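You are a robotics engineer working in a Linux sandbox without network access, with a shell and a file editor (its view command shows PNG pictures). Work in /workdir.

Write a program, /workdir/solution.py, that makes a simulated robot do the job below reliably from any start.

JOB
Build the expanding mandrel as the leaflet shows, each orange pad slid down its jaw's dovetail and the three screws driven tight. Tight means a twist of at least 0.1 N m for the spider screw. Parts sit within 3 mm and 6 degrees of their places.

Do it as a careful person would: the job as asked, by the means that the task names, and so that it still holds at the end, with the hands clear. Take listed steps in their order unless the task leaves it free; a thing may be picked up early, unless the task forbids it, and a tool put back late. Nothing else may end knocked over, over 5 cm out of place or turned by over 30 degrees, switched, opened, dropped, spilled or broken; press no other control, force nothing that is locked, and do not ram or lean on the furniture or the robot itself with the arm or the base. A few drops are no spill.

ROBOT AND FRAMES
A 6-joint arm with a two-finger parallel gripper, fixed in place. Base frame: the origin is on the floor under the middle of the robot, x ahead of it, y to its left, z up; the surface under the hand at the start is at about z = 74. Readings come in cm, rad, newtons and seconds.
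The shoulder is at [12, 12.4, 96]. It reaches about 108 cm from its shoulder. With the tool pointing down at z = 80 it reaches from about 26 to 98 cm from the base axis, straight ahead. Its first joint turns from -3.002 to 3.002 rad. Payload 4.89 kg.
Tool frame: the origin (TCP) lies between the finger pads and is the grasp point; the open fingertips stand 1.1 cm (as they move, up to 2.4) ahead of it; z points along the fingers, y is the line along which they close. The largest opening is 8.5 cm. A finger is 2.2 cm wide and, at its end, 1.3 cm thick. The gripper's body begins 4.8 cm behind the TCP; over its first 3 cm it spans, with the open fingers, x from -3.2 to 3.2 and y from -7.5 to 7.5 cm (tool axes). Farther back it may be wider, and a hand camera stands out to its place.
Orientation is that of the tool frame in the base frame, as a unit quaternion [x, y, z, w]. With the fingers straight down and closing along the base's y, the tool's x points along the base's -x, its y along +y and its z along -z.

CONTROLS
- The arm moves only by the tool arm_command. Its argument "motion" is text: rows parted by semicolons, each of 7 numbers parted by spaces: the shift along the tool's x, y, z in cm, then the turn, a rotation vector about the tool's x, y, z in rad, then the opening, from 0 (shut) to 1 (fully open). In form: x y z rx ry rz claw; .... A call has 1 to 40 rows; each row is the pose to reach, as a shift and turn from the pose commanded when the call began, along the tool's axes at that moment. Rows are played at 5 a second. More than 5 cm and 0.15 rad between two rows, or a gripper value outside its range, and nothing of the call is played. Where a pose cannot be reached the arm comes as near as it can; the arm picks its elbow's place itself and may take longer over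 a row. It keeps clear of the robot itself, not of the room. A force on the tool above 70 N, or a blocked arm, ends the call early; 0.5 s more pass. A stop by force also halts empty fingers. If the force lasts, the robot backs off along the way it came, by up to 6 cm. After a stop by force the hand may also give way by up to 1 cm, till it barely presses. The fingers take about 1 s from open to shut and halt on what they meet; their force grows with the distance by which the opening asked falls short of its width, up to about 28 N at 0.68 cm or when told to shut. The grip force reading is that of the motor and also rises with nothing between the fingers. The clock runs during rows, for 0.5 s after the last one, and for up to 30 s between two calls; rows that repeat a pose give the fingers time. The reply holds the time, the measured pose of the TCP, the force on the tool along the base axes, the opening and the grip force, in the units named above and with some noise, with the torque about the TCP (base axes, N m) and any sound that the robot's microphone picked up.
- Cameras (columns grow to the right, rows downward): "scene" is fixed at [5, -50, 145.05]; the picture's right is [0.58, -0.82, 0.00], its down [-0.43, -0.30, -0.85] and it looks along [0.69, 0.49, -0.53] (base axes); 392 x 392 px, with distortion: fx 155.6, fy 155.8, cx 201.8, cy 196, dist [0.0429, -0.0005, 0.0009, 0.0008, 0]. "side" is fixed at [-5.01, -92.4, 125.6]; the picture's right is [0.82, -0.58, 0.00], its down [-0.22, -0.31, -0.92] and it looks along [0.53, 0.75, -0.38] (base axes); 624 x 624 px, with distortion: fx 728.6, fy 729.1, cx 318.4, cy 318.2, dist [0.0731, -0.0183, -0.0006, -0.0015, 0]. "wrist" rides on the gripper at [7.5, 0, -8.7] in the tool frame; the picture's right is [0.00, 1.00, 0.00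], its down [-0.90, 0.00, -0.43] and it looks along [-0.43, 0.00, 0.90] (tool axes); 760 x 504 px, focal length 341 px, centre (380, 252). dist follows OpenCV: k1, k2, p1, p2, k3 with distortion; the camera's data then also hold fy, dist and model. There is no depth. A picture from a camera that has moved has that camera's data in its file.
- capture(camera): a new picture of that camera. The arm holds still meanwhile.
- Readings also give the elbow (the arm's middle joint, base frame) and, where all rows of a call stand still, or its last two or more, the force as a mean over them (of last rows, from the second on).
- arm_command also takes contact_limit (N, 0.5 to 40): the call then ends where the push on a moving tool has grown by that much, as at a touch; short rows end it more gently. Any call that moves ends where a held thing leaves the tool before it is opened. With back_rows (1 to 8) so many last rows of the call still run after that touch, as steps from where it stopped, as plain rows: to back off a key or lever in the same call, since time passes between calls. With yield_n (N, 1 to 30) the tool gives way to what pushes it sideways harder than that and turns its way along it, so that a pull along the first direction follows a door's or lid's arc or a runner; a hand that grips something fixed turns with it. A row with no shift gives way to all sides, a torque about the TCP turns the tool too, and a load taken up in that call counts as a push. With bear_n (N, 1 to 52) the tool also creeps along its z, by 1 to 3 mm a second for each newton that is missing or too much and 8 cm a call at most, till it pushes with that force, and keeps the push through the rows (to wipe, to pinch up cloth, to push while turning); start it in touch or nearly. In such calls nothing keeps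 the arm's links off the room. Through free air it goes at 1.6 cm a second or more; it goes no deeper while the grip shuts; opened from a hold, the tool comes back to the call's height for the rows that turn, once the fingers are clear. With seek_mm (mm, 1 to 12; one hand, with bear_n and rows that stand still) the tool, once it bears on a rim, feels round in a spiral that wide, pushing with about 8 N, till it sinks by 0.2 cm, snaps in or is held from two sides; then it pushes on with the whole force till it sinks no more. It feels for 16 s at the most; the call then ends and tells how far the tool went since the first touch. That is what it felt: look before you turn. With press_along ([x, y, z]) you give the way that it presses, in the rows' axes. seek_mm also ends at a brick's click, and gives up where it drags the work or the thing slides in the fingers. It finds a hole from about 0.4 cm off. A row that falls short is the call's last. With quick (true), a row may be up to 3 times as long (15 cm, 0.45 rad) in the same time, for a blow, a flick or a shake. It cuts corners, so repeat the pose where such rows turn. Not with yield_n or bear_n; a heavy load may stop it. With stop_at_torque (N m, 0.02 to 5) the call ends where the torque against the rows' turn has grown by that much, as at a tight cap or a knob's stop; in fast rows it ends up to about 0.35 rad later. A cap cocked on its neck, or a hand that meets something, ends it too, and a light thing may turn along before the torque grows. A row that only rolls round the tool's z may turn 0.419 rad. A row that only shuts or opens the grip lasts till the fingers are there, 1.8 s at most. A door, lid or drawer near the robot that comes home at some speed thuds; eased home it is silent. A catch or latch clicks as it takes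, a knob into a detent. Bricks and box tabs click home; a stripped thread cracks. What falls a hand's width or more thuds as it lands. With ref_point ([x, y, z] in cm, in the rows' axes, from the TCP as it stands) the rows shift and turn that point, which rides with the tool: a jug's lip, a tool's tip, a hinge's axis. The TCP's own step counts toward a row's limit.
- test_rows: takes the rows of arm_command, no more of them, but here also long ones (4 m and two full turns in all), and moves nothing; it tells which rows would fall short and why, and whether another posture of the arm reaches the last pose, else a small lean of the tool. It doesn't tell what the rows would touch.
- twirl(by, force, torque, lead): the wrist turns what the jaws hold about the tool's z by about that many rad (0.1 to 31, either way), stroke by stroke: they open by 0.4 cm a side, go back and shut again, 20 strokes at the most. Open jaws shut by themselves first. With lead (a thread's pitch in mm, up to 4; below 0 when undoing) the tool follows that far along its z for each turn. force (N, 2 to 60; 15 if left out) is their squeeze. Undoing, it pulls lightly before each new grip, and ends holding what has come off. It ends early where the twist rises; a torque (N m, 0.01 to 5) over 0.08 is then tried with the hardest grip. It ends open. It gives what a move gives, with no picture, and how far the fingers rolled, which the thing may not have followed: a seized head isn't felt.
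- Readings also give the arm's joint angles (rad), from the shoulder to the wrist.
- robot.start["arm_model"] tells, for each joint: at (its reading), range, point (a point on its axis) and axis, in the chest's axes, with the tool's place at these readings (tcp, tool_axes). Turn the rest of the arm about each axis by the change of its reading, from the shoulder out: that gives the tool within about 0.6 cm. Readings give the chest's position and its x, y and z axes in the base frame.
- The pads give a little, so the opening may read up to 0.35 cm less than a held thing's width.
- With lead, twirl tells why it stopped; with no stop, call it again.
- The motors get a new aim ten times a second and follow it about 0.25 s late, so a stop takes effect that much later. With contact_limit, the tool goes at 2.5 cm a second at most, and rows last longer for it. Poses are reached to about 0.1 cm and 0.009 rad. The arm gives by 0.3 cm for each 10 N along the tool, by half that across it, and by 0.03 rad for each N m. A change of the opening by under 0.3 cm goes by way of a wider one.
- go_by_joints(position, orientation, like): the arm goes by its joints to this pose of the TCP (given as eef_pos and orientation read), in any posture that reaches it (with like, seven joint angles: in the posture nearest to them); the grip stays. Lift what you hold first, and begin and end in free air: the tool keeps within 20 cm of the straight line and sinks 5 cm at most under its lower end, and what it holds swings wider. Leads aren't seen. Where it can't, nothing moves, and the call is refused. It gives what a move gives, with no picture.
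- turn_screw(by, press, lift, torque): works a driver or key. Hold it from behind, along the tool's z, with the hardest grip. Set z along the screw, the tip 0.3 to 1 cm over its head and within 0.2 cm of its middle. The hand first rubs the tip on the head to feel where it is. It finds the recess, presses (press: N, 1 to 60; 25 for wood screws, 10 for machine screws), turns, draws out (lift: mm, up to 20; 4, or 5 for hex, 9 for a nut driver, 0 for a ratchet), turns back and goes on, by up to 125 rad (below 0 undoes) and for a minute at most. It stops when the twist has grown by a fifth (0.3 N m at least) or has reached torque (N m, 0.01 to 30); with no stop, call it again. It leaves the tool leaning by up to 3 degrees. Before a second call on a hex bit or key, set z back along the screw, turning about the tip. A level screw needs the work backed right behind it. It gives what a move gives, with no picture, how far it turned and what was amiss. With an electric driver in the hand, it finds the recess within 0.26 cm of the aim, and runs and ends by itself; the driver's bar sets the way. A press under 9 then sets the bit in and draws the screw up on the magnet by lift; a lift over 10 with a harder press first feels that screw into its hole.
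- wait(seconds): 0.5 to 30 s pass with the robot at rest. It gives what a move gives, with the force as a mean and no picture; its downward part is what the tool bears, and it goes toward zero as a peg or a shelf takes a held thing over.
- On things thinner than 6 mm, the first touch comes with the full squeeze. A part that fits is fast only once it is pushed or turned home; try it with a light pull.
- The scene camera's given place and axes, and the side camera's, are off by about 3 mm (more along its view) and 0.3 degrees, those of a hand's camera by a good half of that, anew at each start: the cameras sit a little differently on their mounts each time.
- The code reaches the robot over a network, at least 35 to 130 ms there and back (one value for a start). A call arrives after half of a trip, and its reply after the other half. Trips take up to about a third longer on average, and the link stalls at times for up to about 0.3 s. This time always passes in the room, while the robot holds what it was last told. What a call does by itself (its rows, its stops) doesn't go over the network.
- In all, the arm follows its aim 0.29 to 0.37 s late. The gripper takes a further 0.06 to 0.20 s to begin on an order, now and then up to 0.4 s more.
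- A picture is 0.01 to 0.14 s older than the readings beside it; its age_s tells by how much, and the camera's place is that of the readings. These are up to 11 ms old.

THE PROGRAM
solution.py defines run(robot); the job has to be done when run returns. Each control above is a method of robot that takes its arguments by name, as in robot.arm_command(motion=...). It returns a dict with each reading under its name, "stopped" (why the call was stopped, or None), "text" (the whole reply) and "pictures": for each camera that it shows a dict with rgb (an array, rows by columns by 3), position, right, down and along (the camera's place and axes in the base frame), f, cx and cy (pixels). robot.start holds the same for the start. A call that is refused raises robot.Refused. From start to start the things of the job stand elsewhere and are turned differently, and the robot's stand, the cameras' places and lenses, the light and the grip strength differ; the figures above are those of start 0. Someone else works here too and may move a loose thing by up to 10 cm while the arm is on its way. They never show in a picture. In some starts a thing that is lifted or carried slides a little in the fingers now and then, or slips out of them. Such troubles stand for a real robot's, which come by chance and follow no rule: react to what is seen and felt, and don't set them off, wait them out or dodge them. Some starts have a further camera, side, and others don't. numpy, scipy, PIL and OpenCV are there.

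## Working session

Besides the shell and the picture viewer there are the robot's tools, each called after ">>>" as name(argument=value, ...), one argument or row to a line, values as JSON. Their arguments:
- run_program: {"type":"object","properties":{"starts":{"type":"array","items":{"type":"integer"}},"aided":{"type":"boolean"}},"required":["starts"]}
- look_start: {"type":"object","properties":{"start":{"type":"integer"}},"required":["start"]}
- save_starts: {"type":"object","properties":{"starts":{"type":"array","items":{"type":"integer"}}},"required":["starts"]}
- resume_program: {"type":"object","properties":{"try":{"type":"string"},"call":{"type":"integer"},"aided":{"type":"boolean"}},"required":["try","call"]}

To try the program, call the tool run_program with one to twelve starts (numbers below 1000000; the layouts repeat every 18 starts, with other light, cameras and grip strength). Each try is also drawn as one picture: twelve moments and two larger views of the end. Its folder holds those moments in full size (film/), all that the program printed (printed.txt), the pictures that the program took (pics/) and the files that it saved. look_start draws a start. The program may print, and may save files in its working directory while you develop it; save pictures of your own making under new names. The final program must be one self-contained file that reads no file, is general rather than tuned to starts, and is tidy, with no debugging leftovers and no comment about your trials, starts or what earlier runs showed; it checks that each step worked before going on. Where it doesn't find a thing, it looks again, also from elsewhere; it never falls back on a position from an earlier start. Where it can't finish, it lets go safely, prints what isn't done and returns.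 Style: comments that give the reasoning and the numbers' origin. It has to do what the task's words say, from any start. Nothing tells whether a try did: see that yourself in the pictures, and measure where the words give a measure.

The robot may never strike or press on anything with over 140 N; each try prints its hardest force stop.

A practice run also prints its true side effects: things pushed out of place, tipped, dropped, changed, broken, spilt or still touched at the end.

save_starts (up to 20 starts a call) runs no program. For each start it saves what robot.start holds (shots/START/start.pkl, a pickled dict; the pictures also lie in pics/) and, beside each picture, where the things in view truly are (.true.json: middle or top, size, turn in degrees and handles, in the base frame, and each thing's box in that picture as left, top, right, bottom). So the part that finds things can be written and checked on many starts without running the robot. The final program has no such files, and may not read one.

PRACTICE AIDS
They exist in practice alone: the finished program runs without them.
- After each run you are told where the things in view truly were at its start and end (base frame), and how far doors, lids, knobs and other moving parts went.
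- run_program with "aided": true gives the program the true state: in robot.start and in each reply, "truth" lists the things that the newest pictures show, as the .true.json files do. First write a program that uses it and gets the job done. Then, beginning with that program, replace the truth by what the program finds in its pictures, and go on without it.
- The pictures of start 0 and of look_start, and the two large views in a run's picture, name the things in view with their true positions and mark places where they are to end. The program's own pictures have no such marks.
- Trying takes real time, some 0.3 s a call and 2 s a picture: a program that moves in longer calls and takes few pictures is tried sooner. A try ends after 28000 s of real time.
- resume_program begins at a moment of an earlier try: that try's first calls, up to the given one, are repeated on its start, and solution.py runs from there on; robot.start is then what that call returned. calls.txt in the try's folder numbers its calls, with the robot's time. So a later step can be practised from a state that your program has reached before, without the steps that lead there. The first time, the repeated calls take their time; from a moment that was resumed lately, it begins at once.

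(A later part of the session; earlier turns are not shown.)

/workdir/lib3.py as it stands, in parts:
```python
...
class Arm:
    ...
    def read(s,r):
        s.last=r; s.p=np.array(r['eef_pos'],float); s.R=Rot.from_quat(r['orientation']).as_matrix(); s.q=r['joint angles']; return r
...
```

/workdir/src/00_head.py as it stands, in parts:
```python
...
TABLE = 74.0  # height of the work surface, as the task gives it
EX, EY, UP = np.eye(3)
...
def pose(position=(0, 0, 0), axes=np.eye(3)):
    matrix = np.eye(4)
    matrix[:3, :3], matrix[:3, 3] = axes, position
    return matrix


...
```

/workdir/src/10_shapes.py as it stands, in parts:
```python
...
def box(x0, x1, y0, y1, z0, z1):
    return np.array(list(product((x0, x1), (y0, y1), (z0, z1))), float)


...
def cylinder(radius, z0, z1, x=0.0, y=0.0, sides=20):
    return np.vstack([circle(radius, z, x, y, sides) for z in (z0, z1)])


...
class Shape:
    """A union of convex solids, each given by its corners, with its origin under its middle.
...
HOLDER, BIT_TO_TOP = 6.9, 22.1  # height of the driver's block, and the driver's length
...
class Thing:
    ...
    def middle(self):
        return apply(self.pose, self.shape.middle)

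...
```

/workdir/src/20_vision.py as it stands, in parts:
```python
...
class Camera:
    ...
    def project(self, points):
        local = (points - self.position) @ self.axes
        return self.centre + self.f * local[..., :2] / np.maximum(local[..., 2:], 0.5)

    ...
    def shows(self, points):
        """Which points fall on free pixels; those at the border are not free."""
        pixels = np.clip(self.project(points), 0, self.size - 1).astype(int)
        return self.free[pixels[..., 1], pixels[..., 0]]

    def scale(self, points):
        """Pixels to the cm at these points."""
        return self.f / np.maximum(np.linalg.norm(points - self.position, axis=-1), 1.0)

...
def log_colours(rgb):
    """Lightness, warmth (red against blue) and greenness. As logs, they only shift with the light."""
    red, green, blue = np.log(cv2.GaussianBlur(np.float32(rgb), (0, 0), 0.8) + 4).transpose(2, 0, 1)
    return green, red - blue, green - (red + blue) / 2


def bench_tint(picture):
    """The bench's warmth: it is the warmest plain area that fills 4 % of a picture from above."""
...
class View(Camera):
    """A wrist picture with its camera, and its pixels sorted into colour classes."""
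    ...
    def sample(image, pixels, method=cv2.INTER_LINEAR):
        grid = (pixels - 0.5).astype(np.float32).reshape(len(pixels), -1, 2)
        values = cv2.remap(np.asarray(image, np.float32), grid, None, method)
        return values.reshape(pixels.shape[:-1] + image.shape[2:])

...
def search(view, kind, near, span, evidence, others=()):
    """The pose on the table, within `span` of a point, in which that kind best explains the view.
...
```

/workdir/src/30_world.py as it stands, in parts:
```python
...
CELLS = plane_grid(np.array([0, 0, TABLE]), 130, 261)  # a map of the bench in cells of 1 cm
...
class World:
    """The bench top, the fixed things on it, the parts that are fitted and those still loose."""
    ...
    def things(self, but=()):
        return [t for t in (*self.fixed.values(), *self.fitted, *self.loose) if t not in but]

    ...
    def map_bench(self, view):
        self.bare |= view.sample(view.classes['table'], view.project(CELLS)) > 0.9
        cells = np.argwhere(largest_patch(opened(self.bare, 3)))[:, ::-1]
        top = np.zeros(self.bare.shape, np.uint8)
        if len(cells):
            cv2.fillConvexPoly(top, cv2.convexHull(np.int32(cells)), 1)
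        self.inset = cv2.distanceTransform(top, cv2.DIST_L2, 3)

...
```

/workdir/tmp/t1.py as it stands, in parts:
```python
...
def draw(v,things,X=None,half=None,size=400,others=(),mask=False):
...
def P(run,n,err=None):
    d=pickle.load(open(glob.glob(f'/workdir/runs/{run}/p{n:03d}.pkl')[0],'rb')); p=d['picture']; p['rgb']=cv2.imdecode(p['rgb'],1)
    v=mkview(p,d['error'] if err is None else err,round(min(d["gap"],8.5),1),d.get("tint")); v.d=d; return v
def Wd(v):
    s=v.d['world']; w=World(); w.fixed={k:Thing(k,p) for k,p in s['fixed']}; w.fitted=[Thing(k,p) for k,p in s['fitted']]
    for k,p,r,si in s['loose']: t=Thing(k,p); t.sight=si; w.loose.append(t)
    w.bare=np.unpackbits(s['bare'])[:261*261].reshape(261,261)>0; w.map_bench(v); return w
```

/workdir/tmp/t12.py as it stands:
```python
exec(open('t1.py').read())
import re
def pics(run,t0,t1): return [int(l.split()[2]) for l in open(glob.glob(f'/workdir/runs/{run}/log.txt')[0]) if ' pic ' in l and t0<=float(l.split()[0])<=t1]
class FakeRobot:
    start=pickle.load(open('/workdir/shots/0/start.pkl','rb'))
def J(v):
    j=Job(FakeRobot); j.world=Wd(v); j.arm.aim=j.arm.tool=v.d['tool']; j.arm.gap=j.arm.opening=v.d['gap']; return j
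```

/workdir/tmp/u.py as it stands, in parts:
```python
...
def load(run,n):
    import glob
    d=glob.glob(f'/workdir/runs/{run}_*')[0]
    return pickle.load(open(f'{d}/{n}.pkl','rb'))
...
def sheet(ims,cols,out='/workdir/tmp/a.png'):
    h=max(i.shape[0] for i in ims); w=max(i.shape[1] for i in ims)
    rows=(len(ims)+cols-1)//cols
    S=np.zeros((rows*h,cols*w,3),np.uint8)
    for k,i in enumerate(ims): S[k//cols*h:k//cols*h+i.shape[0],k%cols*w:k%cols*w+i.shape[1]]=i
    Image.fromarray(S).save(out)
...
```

```bash
cd /workdir/tmp; cat > t25.py <<'EOF'
exec(open('t12.py').read())
def mosaic(run,ns,x0,x1,y0,y1,res=8):
    X,Y=np.meshgrid(np.arange(x0,x1,1/res),np.arange(y1,y0,-1/res)); G=np.dstack([X,Y,np.full_like(X,TABLE+.5)])
    out=np.zeros(X.shape+(3,),np.float32); best=np.zeros(X.shape)
    for n in ns:
        v=P(run,n); sc=v.scale(G)*v.shows(G)*((v.position[2]-TABLE)/np.linalg.norm(G-v.position,axis=2))**2
        m=sc>best; out[m]=v.sample(v.rgb,v.project(G))[m]; best[m]=sc[m]
    return np.uint8(out)
if 't25' in sys.argv[0]:
    im=mosaic('028_start14',range(84,127),-45,95,45,110,9); cv2.imwrite('a.png',im[...,::-1])
EOF
python3 t25.py
```

```text
(no output)
```

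View /workdir/tmp/a.png

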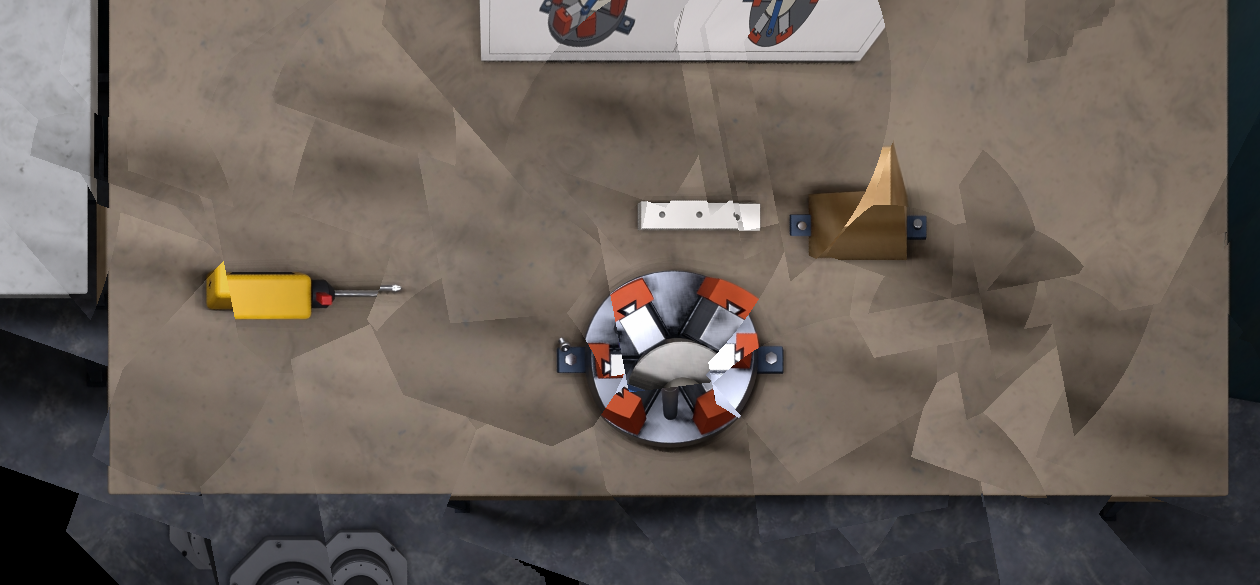

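```bash
cd /workdir/tmp; cat > t26.py <<'EOF'
exec(open('t25.py').read())
run='028_start14'; X=np.array([17.5,72,74.5]); ims=[]
c=[(P(run,n).scale(X),n) for n in list(range(1,24))+[55,56,57,58,59,60,85,111,96,119] if P(run,n).shows(X)]
c=[x for x in c if x[0]>7]; print(c)
for s,n in c[:: max(1,len(c)//8)][:10]:
    v=P(run,n); im=draw(v,[],X,5,300); cv2.putText(im,str(n),(5,20),0,.7,(255,255,0),2); ims.append(im)
sheet(ims,5)
EOF
python3 t26.py
```

```text
[(np.float64(7.250884060672447), 9), (np.float64(8.915980281593905), 10), (np.float64(8.307856034860132), 12), (np.float64(9.298183577922694), 15), (np.float64(12.203466899481143), 17), (np.float64(14.076252362210754), 18), (np.float64(14.049309870196327), 20), (np.float64(17.90964308458798), 21), (np.float64(13.514301763567447), 55), (np.float64(16.17698554685654), 56), (np.float64(11.132418277296686), 58), (np.float64(13.506428294264932), 59), (np.float64(10.729829528242794), 85), (np.float64(14.357714505682036), 111), (np.float64(13.320411992266857), 96), (np.float64(11.076943450400861), 119)]
```

View /workdir/tmp/a.png

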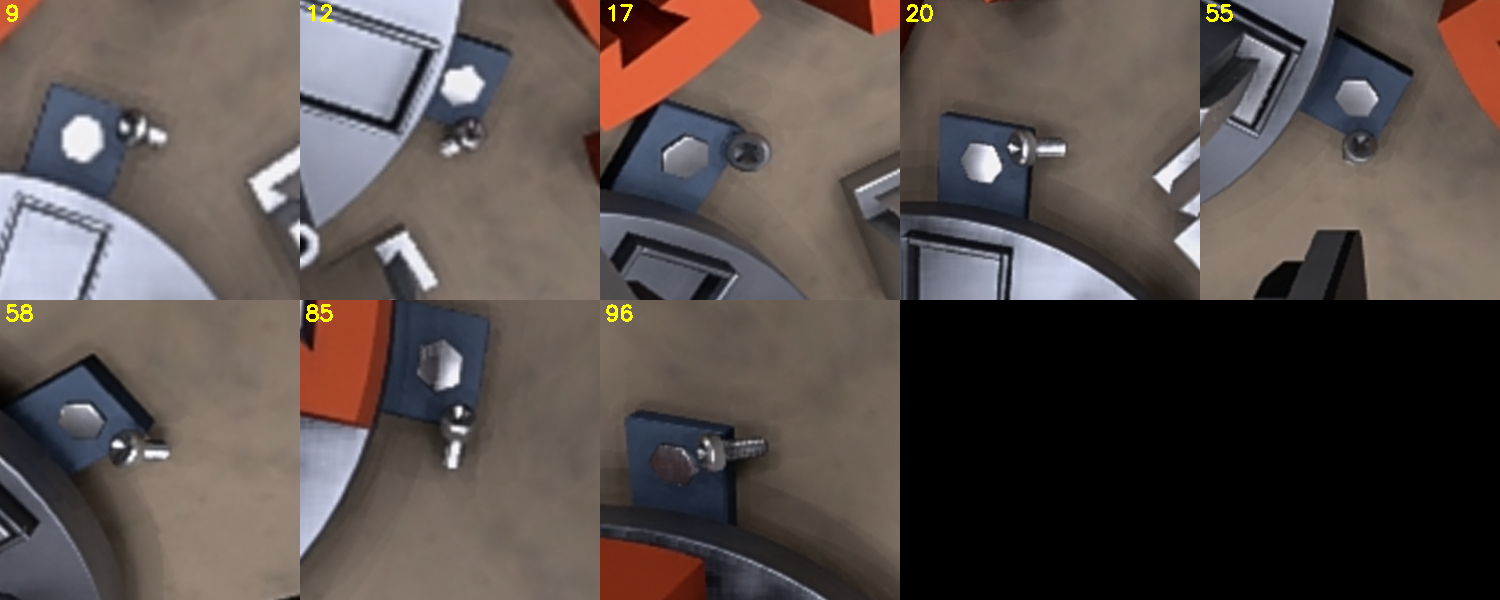

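```bash
cd /workdir/tmp; cat > t27.py <<'EOF'
exec(open('t12.py').read())
run='028_start32'; ims=[]
for n in (3,4,5,6):
    v=P(run,n); im=np.uint8(v.rgb).copy(); m=v.classes['table']; im[m]=im[m]*.6+np.array([0,100,0]); ims.append(cv2.resize(im,(570,378)))
print(v.d['tint'])
v=P('028_start10',pics('028_start10',480,500)[-1]); w=Wd(v)
ims.append(cv2.resize(draw(v,w.things()),(570,378)))
print([(t.kind,t.pose[:3,3].round(1)) for t in w.things() if np.linalg.norm(t.middle[:2]-(65,-53))<22])
v=P('028_start14',20); w=Wd(v); b=w.fixed['base']
b.shape=Shape([box(-1.5,1.5,-13.1,13.1,0,.5),cylinder(.75,.5,.95,0,11.5),cylinder(.75,.5,.95,0,-11.5)])
im=np.zeros((378,570,3),np.uint8); im[:,:378]=draw(v,[b],np.array([17.5,71,74.5]),4,378); ims.append(im)
sheet(ims,3)
EOF
python3 t27.py
```

```text
-0.059545994
[('holder', array([ 56.9, -50.4,  74. ])), ('driver', array([ 56.9, -50.4,  74.5])), ('strip', array([ 57.9, -32.3,  74. ])), ('screw', array([ 61. , -40.3,  74. ])), ('jaw', array([ 64.9, -53.1,  75.2]))]
```

View /workdir/tmp/a.png

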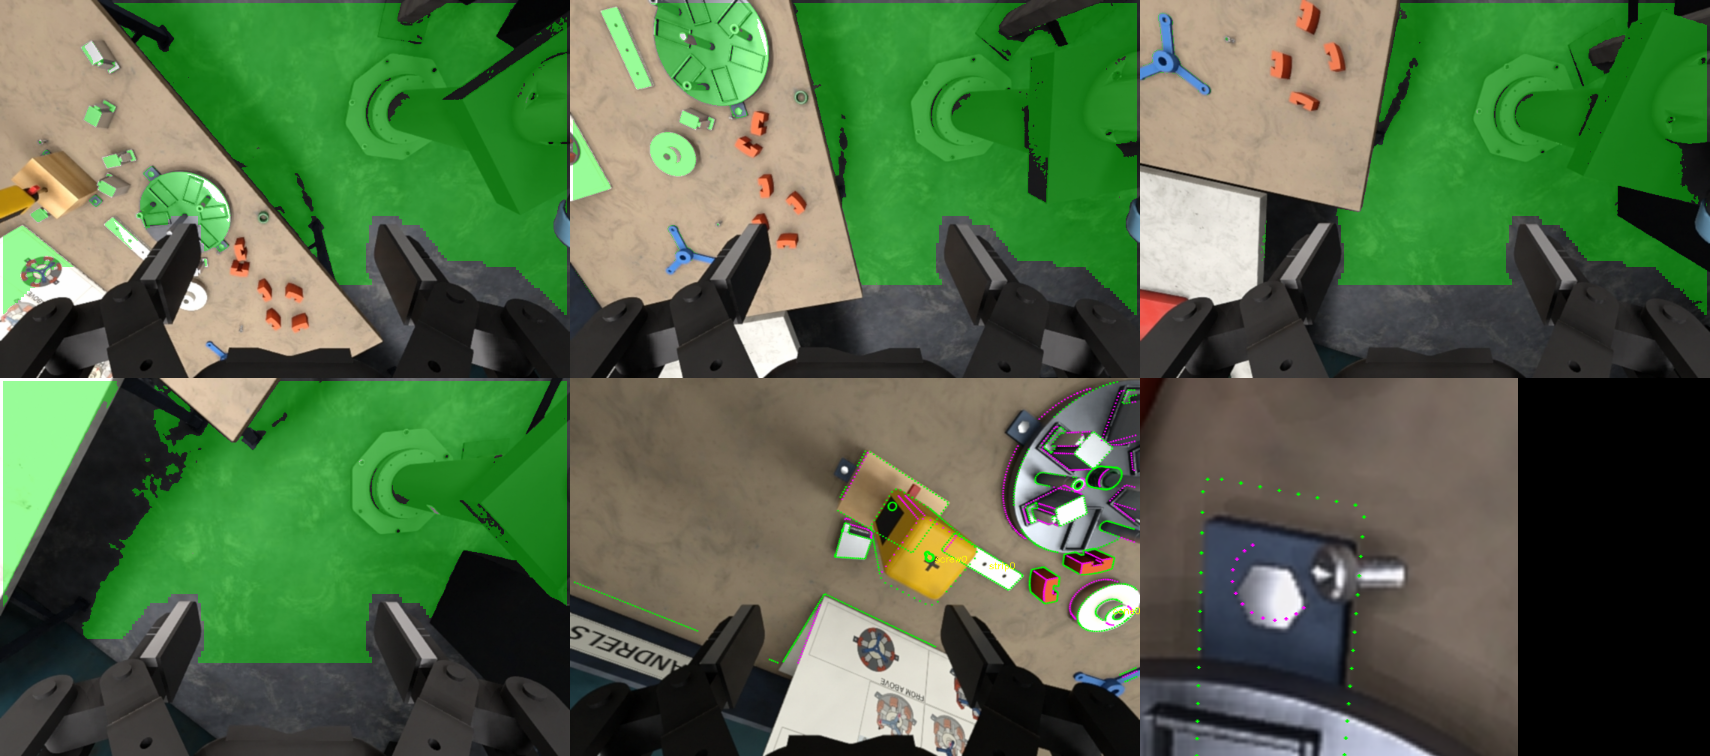

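```bash
cd /workdir; ls runs/028_start32/pics | head; ls shots | tr '\n' ' '; cd tmp; cat > t28.py <<'EOF'
exec(open('t12.py').read())
ims=[]
for r in ('028_start32','028_start14','028_start13','028_start10'):
    f=sorted(glob.glob(f'/workdir/runs/{r}/pics/*wrist.png'))[0]; print(f)
    ims.append(cv2.resize(cv2.imread(f)[...,::-1],(456,302)))
sheet(ims,4)
for n in sorted(int(x) for x in os.listdir('/workdir/shots')):
    s=pickle.load(open(f'/workdir/shots/{n}/start.pkl','rb')); p=s['pictures']['scene']; w=s['pictures']['wrist']
    hit=np.array(p['position'])+np.array(p['along'])*(74-p['position'][2])/p['along'][2]
    l,wm,g=log_colours(w['rgb']); t=bench_tint(w)
    print(n,np.round(s['eef_pos']),np.round(p['position']),hit.round(),'tint %.2f share %.2f'%(t,((abs(wm-t)<.05)&(l>3.9)).mean()),'hand %.2f'%np.median(wm[470:,300:460]),'%.1f'%np.median(l[470:,300:460]))
EOF
sed -i '1a import os' t28.py; python3 t28.py
```

```text
000_scene.json
000_scene.png
000_side.json
000_side.png
000_wrist.json
000_wrist.png
004_wrist.json
004_wrist.png
007_wrist.json
007_wrist.png
0 1 10 11 12 13 14 15 16 17 2 3 4 5 6 7 8 9 /workdir/runs/028_start32/pics/000_wrist.png
/workdir/runs/028_start14/pics/000_wrist.png
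/workdir/runs/028_start13/pics/000_wrist.png
/workdir/runs/028_start10/pics/000_wrist.png
0 [ 44.  -4. 104.] [  5. -50. 145.] [98. 16. 74.] tint 0.42 share 0.49 hand 0.22 4.6
1 [ 46. -29. 109.] [ 40.  50. 145.] [55. 16. 74.] tint 0.24 share 0.12 hand -0.48 3.4
2 [ 53.  -8. 106.] [ 40.  65. 145.] [51. 23. 74.] tint 0.38 share 0.14 hand 0.13 2.6
3 [ 54.   1. 110.] [ 40.  65. 129.] [48. 38. 74.] tint 0.33 share 0.26 hand 0.00 3.3
4 [ 44.  39. 104.] [  5. -65. 145.] [72. 67. 74.] tint 0.19 share 0.53 hand 0.01 4.5
5 [ 32.  39. 106.] [  5. -50. 145.] [104.  90.  74.] tint 0.31 share 0.37 hand 0.10 2.6
6 [ 50.   2. 113.] [  5.  65. 129.] [80.  7. 74.] tint 0.43 share 0.24 hand 0.17 2.9
7 [ 53.  19. 108.] [ 22.  65. 145.] [80. 42. 74.] tint 0.36 share 0.37 hand 0.14 2.6
8 [ 41.  43. 112.] [ 22. -50. 129.] [57. 33. 74.] tint 0.37 share 0.43 hand 0.14 2.9
9 [ 54.  16. 107.] [ 40. -65. 129.] [71. 14. 74.] tint 0.32 share 0.33 hand 0.33 4.1
10 [ 48.  -5. 105.] [ 40. -65. 145.] [ 32. -26.  74.] tint 0.27 share 0.52 hand 0.07 2.6
11 [ 27.  48. 111.] [ 22. -50. 145.] [49. 49. 74.] tint 0.32 share 0.29 hand 0.04 2.6
12 [ 38.  49. 111.] [  5.  50. 145.] [47. 37. 74.] tint 0.16 share 0.45 hand -0.08 2.8
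13 [  4.  47. 113.] [  5.  65. 145.] [14. 48. 74.] tint 0.33 share 0.27 hand 0.13 3.1
14 [ 56.  25. 113.] [  5.  50. 129.] [ 12. 102.  74.] tint 0.20 share 0.15 hand -0.05 3.4
15 [ 37.  51. 106.] [ 22. -50. 145.] [93. 58. 74.] tint 0.35 share 0.40 hand 0.16 2.7
16 [ 42.  37. 105.] [ 22. -50. 145.] [101.  80.  74.] tint 0.28 share 0.50 hand 0.04 2.7
17 [ 40.  40. 107.] [ 40. -50. 145.] [70. 13. 74.] tint 0.25 share 0.43 hand 0.04 2.7
```

View /workdir/tmp/a.png

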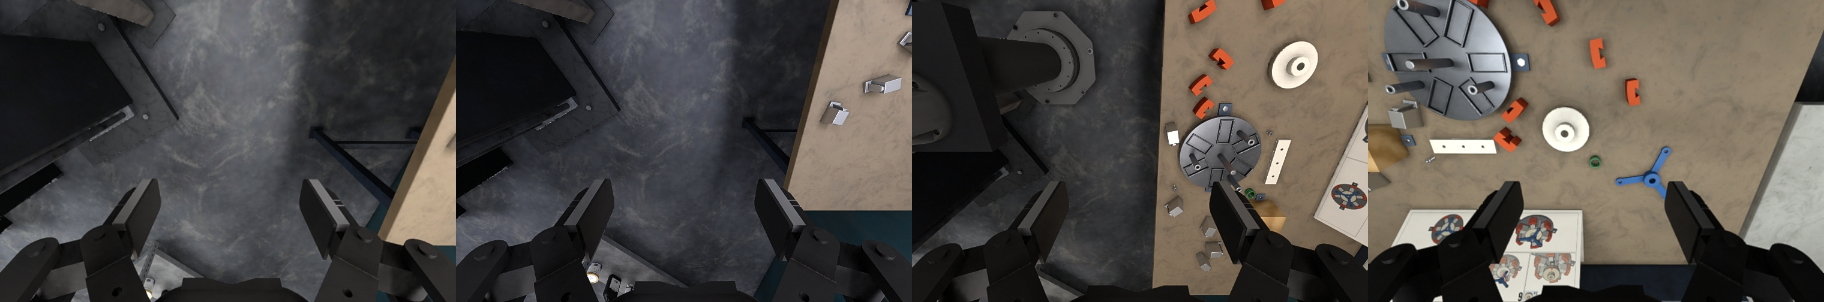

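>>> save_starts(
  starts=[32,50,68,86,104,37,55,73,38,56,74,39,57,42,60,49,67,85,51,69],
)

```text
shots/32: start.pkl, pics/000_scene.true.json, pics/000_wrist.true.json, pics/000_side.true.json
shots/50: start.pkl, pics/000_scene.true.json, pics/000_wrist.true.json, pics/000_side.true.json
shots/68: start.pkl, pics/000_scene.true.json, pics/000_wrist.true.json, pics/000_side.true.json
shots/86: start.pkl, pics/000_scene.true.json, pics/000_wrist.true.json, pics/000_side.true.json
shots/104: start.pkl, pics/000_scene.true.json, pics/000_wrist.true.json, pics/000_side.true.json
shots/37: start.pkl, pics/000_scene.true.json, pics/000_wrist.true.json, pics/000_side.true.json
shots/55: start.pkl, pics/000_scene.true.json, pics/000_wrist.true.json, pics/000_side.true.json
shots/73: start.pkl, pics/000_scene.true.json, pics/000_wrist.true.json, pics/000_side.true.json
shots/38: start.pkl, pics/000_scene.true.json, pics/000_wrist.true.json, pics/000_side.true.json
shots/56: start.pkl, pics/000_scene.true.json, pics/000_wrist.true.json, pics/000_side.true.json
shots/74: start.pkl, pics/000_scene.true.json, pics/000_wrist.true.json, pics/000_side.true.json
shots/39: start.pkl, pics/000_scene.true.json, pics/000_wrist.true.json, pics/000_side.true.json
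shots/57: start.pkl, pics/000_scene.true.json, pics/000_wrist.true.json, pics/000_side.true.json
shots/42: start.pkl, pics/000_scene.true.json, pics/000_wrist.true.json, pics/000_side.true.json
shots/60: start.pkl, pics/000_scene.true.json, pics/000_wrist.true.json, pics/000_side.true.json
shots/49: start.pkl, pics/000_scene.true.json, pics/000_wrist.true.json, pics/000_side.true.json
shots/67: start.pkl, pics/000_scene.true.json, pics/000_wrist.true.json, pics/000_side.true.json
shots/85: start.pkl, pics/000_scene.true.json, pics/000_wrist.true.json, pics/000_side.true.json
shots/51: start.pkl, pics/000_scene.true.json, pics/000_wrist.true.json, pics/000_side.true.json
shots/69: start.pkl, pics/000_scene.true.json, pics/000_wrist.true.json, pics/000_side.true.json
```

```bash
cd /workdir; cd tmp; cat > t29.py <<'EOF'
exec(open('t12.py').read())
import os
ims=[]
for n in sorted(int(x) for x in os.listdir('/workdir/shots')):
    s=pickle.load(open(f'/workdir/shots/{n}/start.pkl','rb')); p=s['pictures']['scene']; w=s['pictures']['wrist']
    t=bench_tint(p); v=View(p,np.ones(p['rgb'].shape[:2],bool),np.zeros(6),t); W=World(); W.map_bench(v)
    c=CELLS[W.inset>0].mean(0) if W.inset.any() else np.zeros(3)
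    tw=bench_tint(w); l,wm,g=log_colours(w['rgb'])
    print(n,n%18,np.round(s['eef_pos']),'scene tint %.2f'%t,c[:2].round(),(W.inset>0).sum(),'wrist %.2f share %.2f'%(tw,((abs(wm-tw)<.05)&(l>3.9)).mean()))
    im=p['rgb'].copy(); m=v.classes['table']; im[m]=im[m]*.6+np.array([0,100,0]); im=cv2.resize(im,(196,196)); cv2.putText(im,str(n),(3,16),0,.6,(255,255,0),2); ims.append(im)
sheet(ims,10)
EOF
python3 t29.py
```

```text
0 0 [ 44.  -4. 104.] scene tint 0.43 [ 66. -17.] 8777 wrist 0.42 share 0.49
1 1 [ 46. -29. 109.] scene tint 0.31 [71. 33.] 8584 wrist 0.24 share 0.12
2 2 [ 53.  -8. 106.] scene tint 0.30 [77. 47.] 8339 wrist 0.38 share 0.14
3 3 [ 54.   1. 110.] scene tint 0.29 [71. 51.] 7593 wrist 0.33 share 0.26
4 4 [ 44.  39. 104.] scene tint -0.00 [-38.  43.] 8098 wrist 0.19 share 0.53
5 5 [ 32.  39. 106.] scene tint 0.05 [ 4. 98.] 4901 wrist 0.31 share 0.37
6 6 [ 50.   2. 113.] scene tint 0.38 [74. 50.] 6167 wrist 0.43 share 0.24
7 7 [ 53.  19. 108.] scene tint 0.34 [74. 46.] 6357 wrist 0.36 share 0.37
8 8 [ 41.  43. 112.] scene tint 0.38 [52. 62.] 4619 wrist 0.37 share 0.43
9 9 [ 54.  16. 107.] scene tint 0.31 [76. 39.] 8581 wrist 0.32 share 0.33
10 10 [ 48.  -5. 105.] scene tint 0.26 [ 62. -28.] 8899 wrist 0.27 share 0.52
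11 11 [ 27.  48. 111.] scene tint 0.36 [58. 71.] 4117 wrist 0.32 share 0.29
12 12 [ 38.  49. 111.] scene tint 0.15 [67. 27.] 8583 wrist 0.16 share 0.45
13 13 [  4.  47. 113.] scene tint 0.24 [20. 88.] 9344 wrist 0.33 share 0.27
14 14 [ 56.  25. 113.] scene tint 0.20 [30. 88.] 9038 wrist 0.20 share 0.15
15 15 [ 37.  51. 106.] scene tint 0.28 [79. 44.] 8052 wrist 0.35 share 0.40
16 16 [ 42.  37. 105.] scene tint 0.26 [49. 52.] 3301 wrist 0.28 share 0.50
17 17 [ 40.  40. 107.] scene tint 0.27 [81. 28.] 8225 wrist 0.25 share 0.43
32 14 [ 55.  15. 102.] scene tint 0.32 [33. 91.] 9210 wrist -0.06 share 0.46
37 1 [ 49. -24. 107.] scene tint 0.37 [73. 33.] 8619 wrist 0.41 share 0.14
38 2 [ 34.  31. 107.] scene tint 0.30 [70. 60.] 6426 wrist 0.39 share 0.31
39 3 [ 37.  40. 109.] scene tint 0.15 [74. 42.] 8881 wrist 0.25 share 0.41
42 6 [ 40.  44. 108.] scene tint 0.32 [76. 48.] 6674 wrist 0.23 share 0.40
49 13 [ 33.  45. 103.] scene tint 0.32 [21. 88.] 9416 wrist 0.30 share 0.22
50 14 [  5.  57. 105.] scene tint 0.24 [31. 92.] 9518 wrist 0.33 share 0.34
51 15 [ 52.  27. 104.] scene tint 0.22 [80. 44.] 8230 wrist 0.38 share 0.34
55 1 [ 61.  10. 106.] scene tint 0.40 [69. 43.] 7037 wrist 0.36 share 0.35
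56 2 [ 63.  11. 112.] scene tint 0.06 [77. 48.] 8271 wrist 0.14 share 0.28
57 3 [ 48.  -9. 107.] scene tint 0.31 [67. 53.] 7036 wrist 0.23 share 0.16
60 6 [ 64.   6. 108.] scene tint 0.25 [74. 51.] 6394 wrist 0.32 share 0.29
67 13 [ 55.  31. 107.] scene tint 0.28 [22. 87.] 8736 wrist 0.27 share 0.17
68 14 [ 50.  39. 109.] scene tint 0.29 [27. 92.] 9686 wrist 0.28 share 0.20
69 15 [ 27.  36. 103.] scene tint 0.03 [109.  90.] 3051 wrist 0.28 share 0.27
73 1 [ 55.  -1. 107.] scene tint 0.35 [70. 42.] 7267 wrist 0.30 share 0.29
74 2 [ 49. -13. 107.] scene tint 0.53 [78. 48.] 8520 wrist 0.46 share 0.10
85 13 [ 49.  33. 113.] scene tint 0.29 [37. 82.] 5842 wrist 0.19 share 0.19
86 14 [ 57.  23. 113.] scene tint 0.37 [31. 88.] 9128 wrist 0.31 share 0.14
104 14 [ 46.  45. 104.] scene tint 0.46 [25. 89.] 8440 wrist 0.45 share 0.22
```

View /workdir/tmp/a.png

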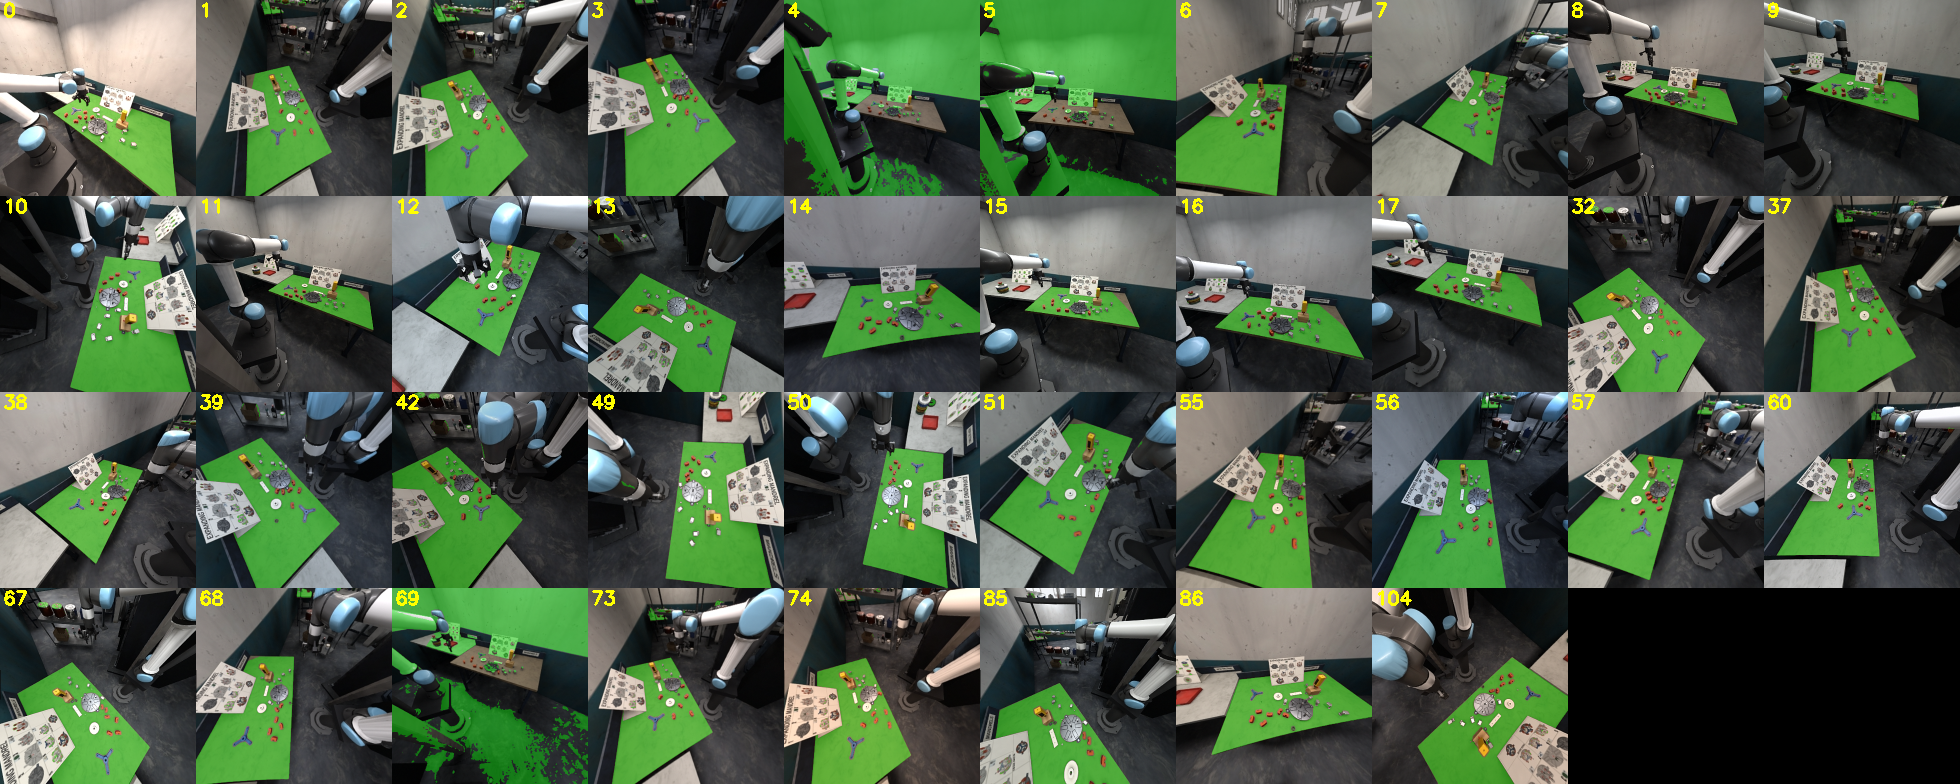

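```bash
cd /workdir/tmp; cat > slips.py <<'EOF'
import glob,re,numpy as np,sys
tot=0; pat=sys.argv[1] if len(sys.argv)>1 else '02*'
for f in sorted(glob.glob(f'/workdir/runs/{pat}/log.txt')):
    base=None
    for l in open(f):
        m=re.search(r'<base \[([^\]]*)\]',l)
        if m and base is None: base=np.array(m.group(1).split(),float)
        m=re.search(r'< take Plan\((\w+).*= True',l)
        if m: tot+=1; kind=m.group(1); t0=float(l.split()[0])
        if 'left the tool' in l:
            p=np.array(re.search(r'stop \[([^\]]*)\]',l).group(1).split(),float)
            print(f.split('/')[3],kind,'t',l.split()[0],'dt',float(l.split()[0])-t0,'r %.1f z %.1f'%(np.linalg.norm(p[:2]-base[:2]),p[2]),'thud' in l)
print(tot,'lifts')
EOF
python3 slips.py
```

```text
Traceback (most recent call last):
  File "/workdir/tmp/slips.py", line 12, in <module>
    print(f.split('/')[3],kind,'t',l.split()[0],'dt',float(l.split()[0])-t0,'r %.1f z %.1f'%(np.linalg.norm(p[:2]-base[:2]),p[2]),'thud' in l)
                                                                                                                  ~~~~^^^^
TypeError: 'NoneType' object is not subscriptable
```

```bash
cd /workdir/tmp; python3 slips.py '02[1-9]*'
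```

```text
021_start12 pad t 676 dt 3.0 r 25.6 z 83.8 False
021_start12 screw t 1009 dt 3.0 r 13.5 z 81.8 False
022_start10 jaw t 465 dt 3.0 r 34.4 z 84.1 False
025_start11 pad t 613 dt 3.0 r 16.2 z 83.8 False
025_start11 pad t 640 dt 2.0 r 19.9 z 83.0 False
025_start11 pad t 719 dt 6.0 r 8.5 z 89.0 False
025_start16 jaw t 459 dt 5.0 r 12.0 z 91.8 True
025_start16 pad t 843 dt 3.0 r 18.1 z 83.9 False
025_start17 jaw t 335 dt 5.0 r 13.9 z 88.9 True
025_start17 jaw t 413 dt 3.0 r 20.0 z 82.8 False
025_start5 jaw t 372 dt 5.0 r 35.0 z 91.8 True
025_start5 pad t 540 dt 5.0 r 12.8 z 87.2 False
027_start13 spider t 109 dt 5.0 r 24.9 z 87.5 False
028_start10 jaw t 367 dt 5.0 r 34.6 z 104.1 False
028_start13 jaw t 297 dt 2.0 r 34.2 z 84.5 False
028_start14 jaw t 547 dt 7.0 r 8.9 z 92.5 True
028_start14 pad t 789 dt 5.0 r 12.1 z 89.2 False
028_start19 screw t 931 dt 5.0 r 6.8 z 87.8 True
535 lifts
```

```bash
cd /workdir/tmp; cat > t30.py <<'EOF'
exec(open('t12.py').read())
ims=[]
for n in (17,20,55,58,96):
    v=P('028_start14',n); w=Wd(v); b=w.fixed['base']
    b.shape=Shape([box(-1.35,1.35,-12.6,12.6,0,.6),cylinder(.65,.6,1.0,0,11.25),cylinder(.65,.6,1.0,0,-11.25)])
    ims.append(draw(v,[b],np.array([18,70.5,74.5]),3,330))
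    if n==17:
        h=w.fixed['holder']; 
for n in (86,110):
    v=P('028_start14',n); w=Wd(v); h=w.fixed['holder']; h.shape=Shape([box(-1.3,1.3,-7.9,7.9,0,.6),box(-3.5,3.5,-5.25,5.25,0,HOLDER)]); ims.append(draw(v,[h],h.middle-3*UP,9,330))
sheet(ims,4)
EOF
python3 t30.py
```

```text
(no output)
```

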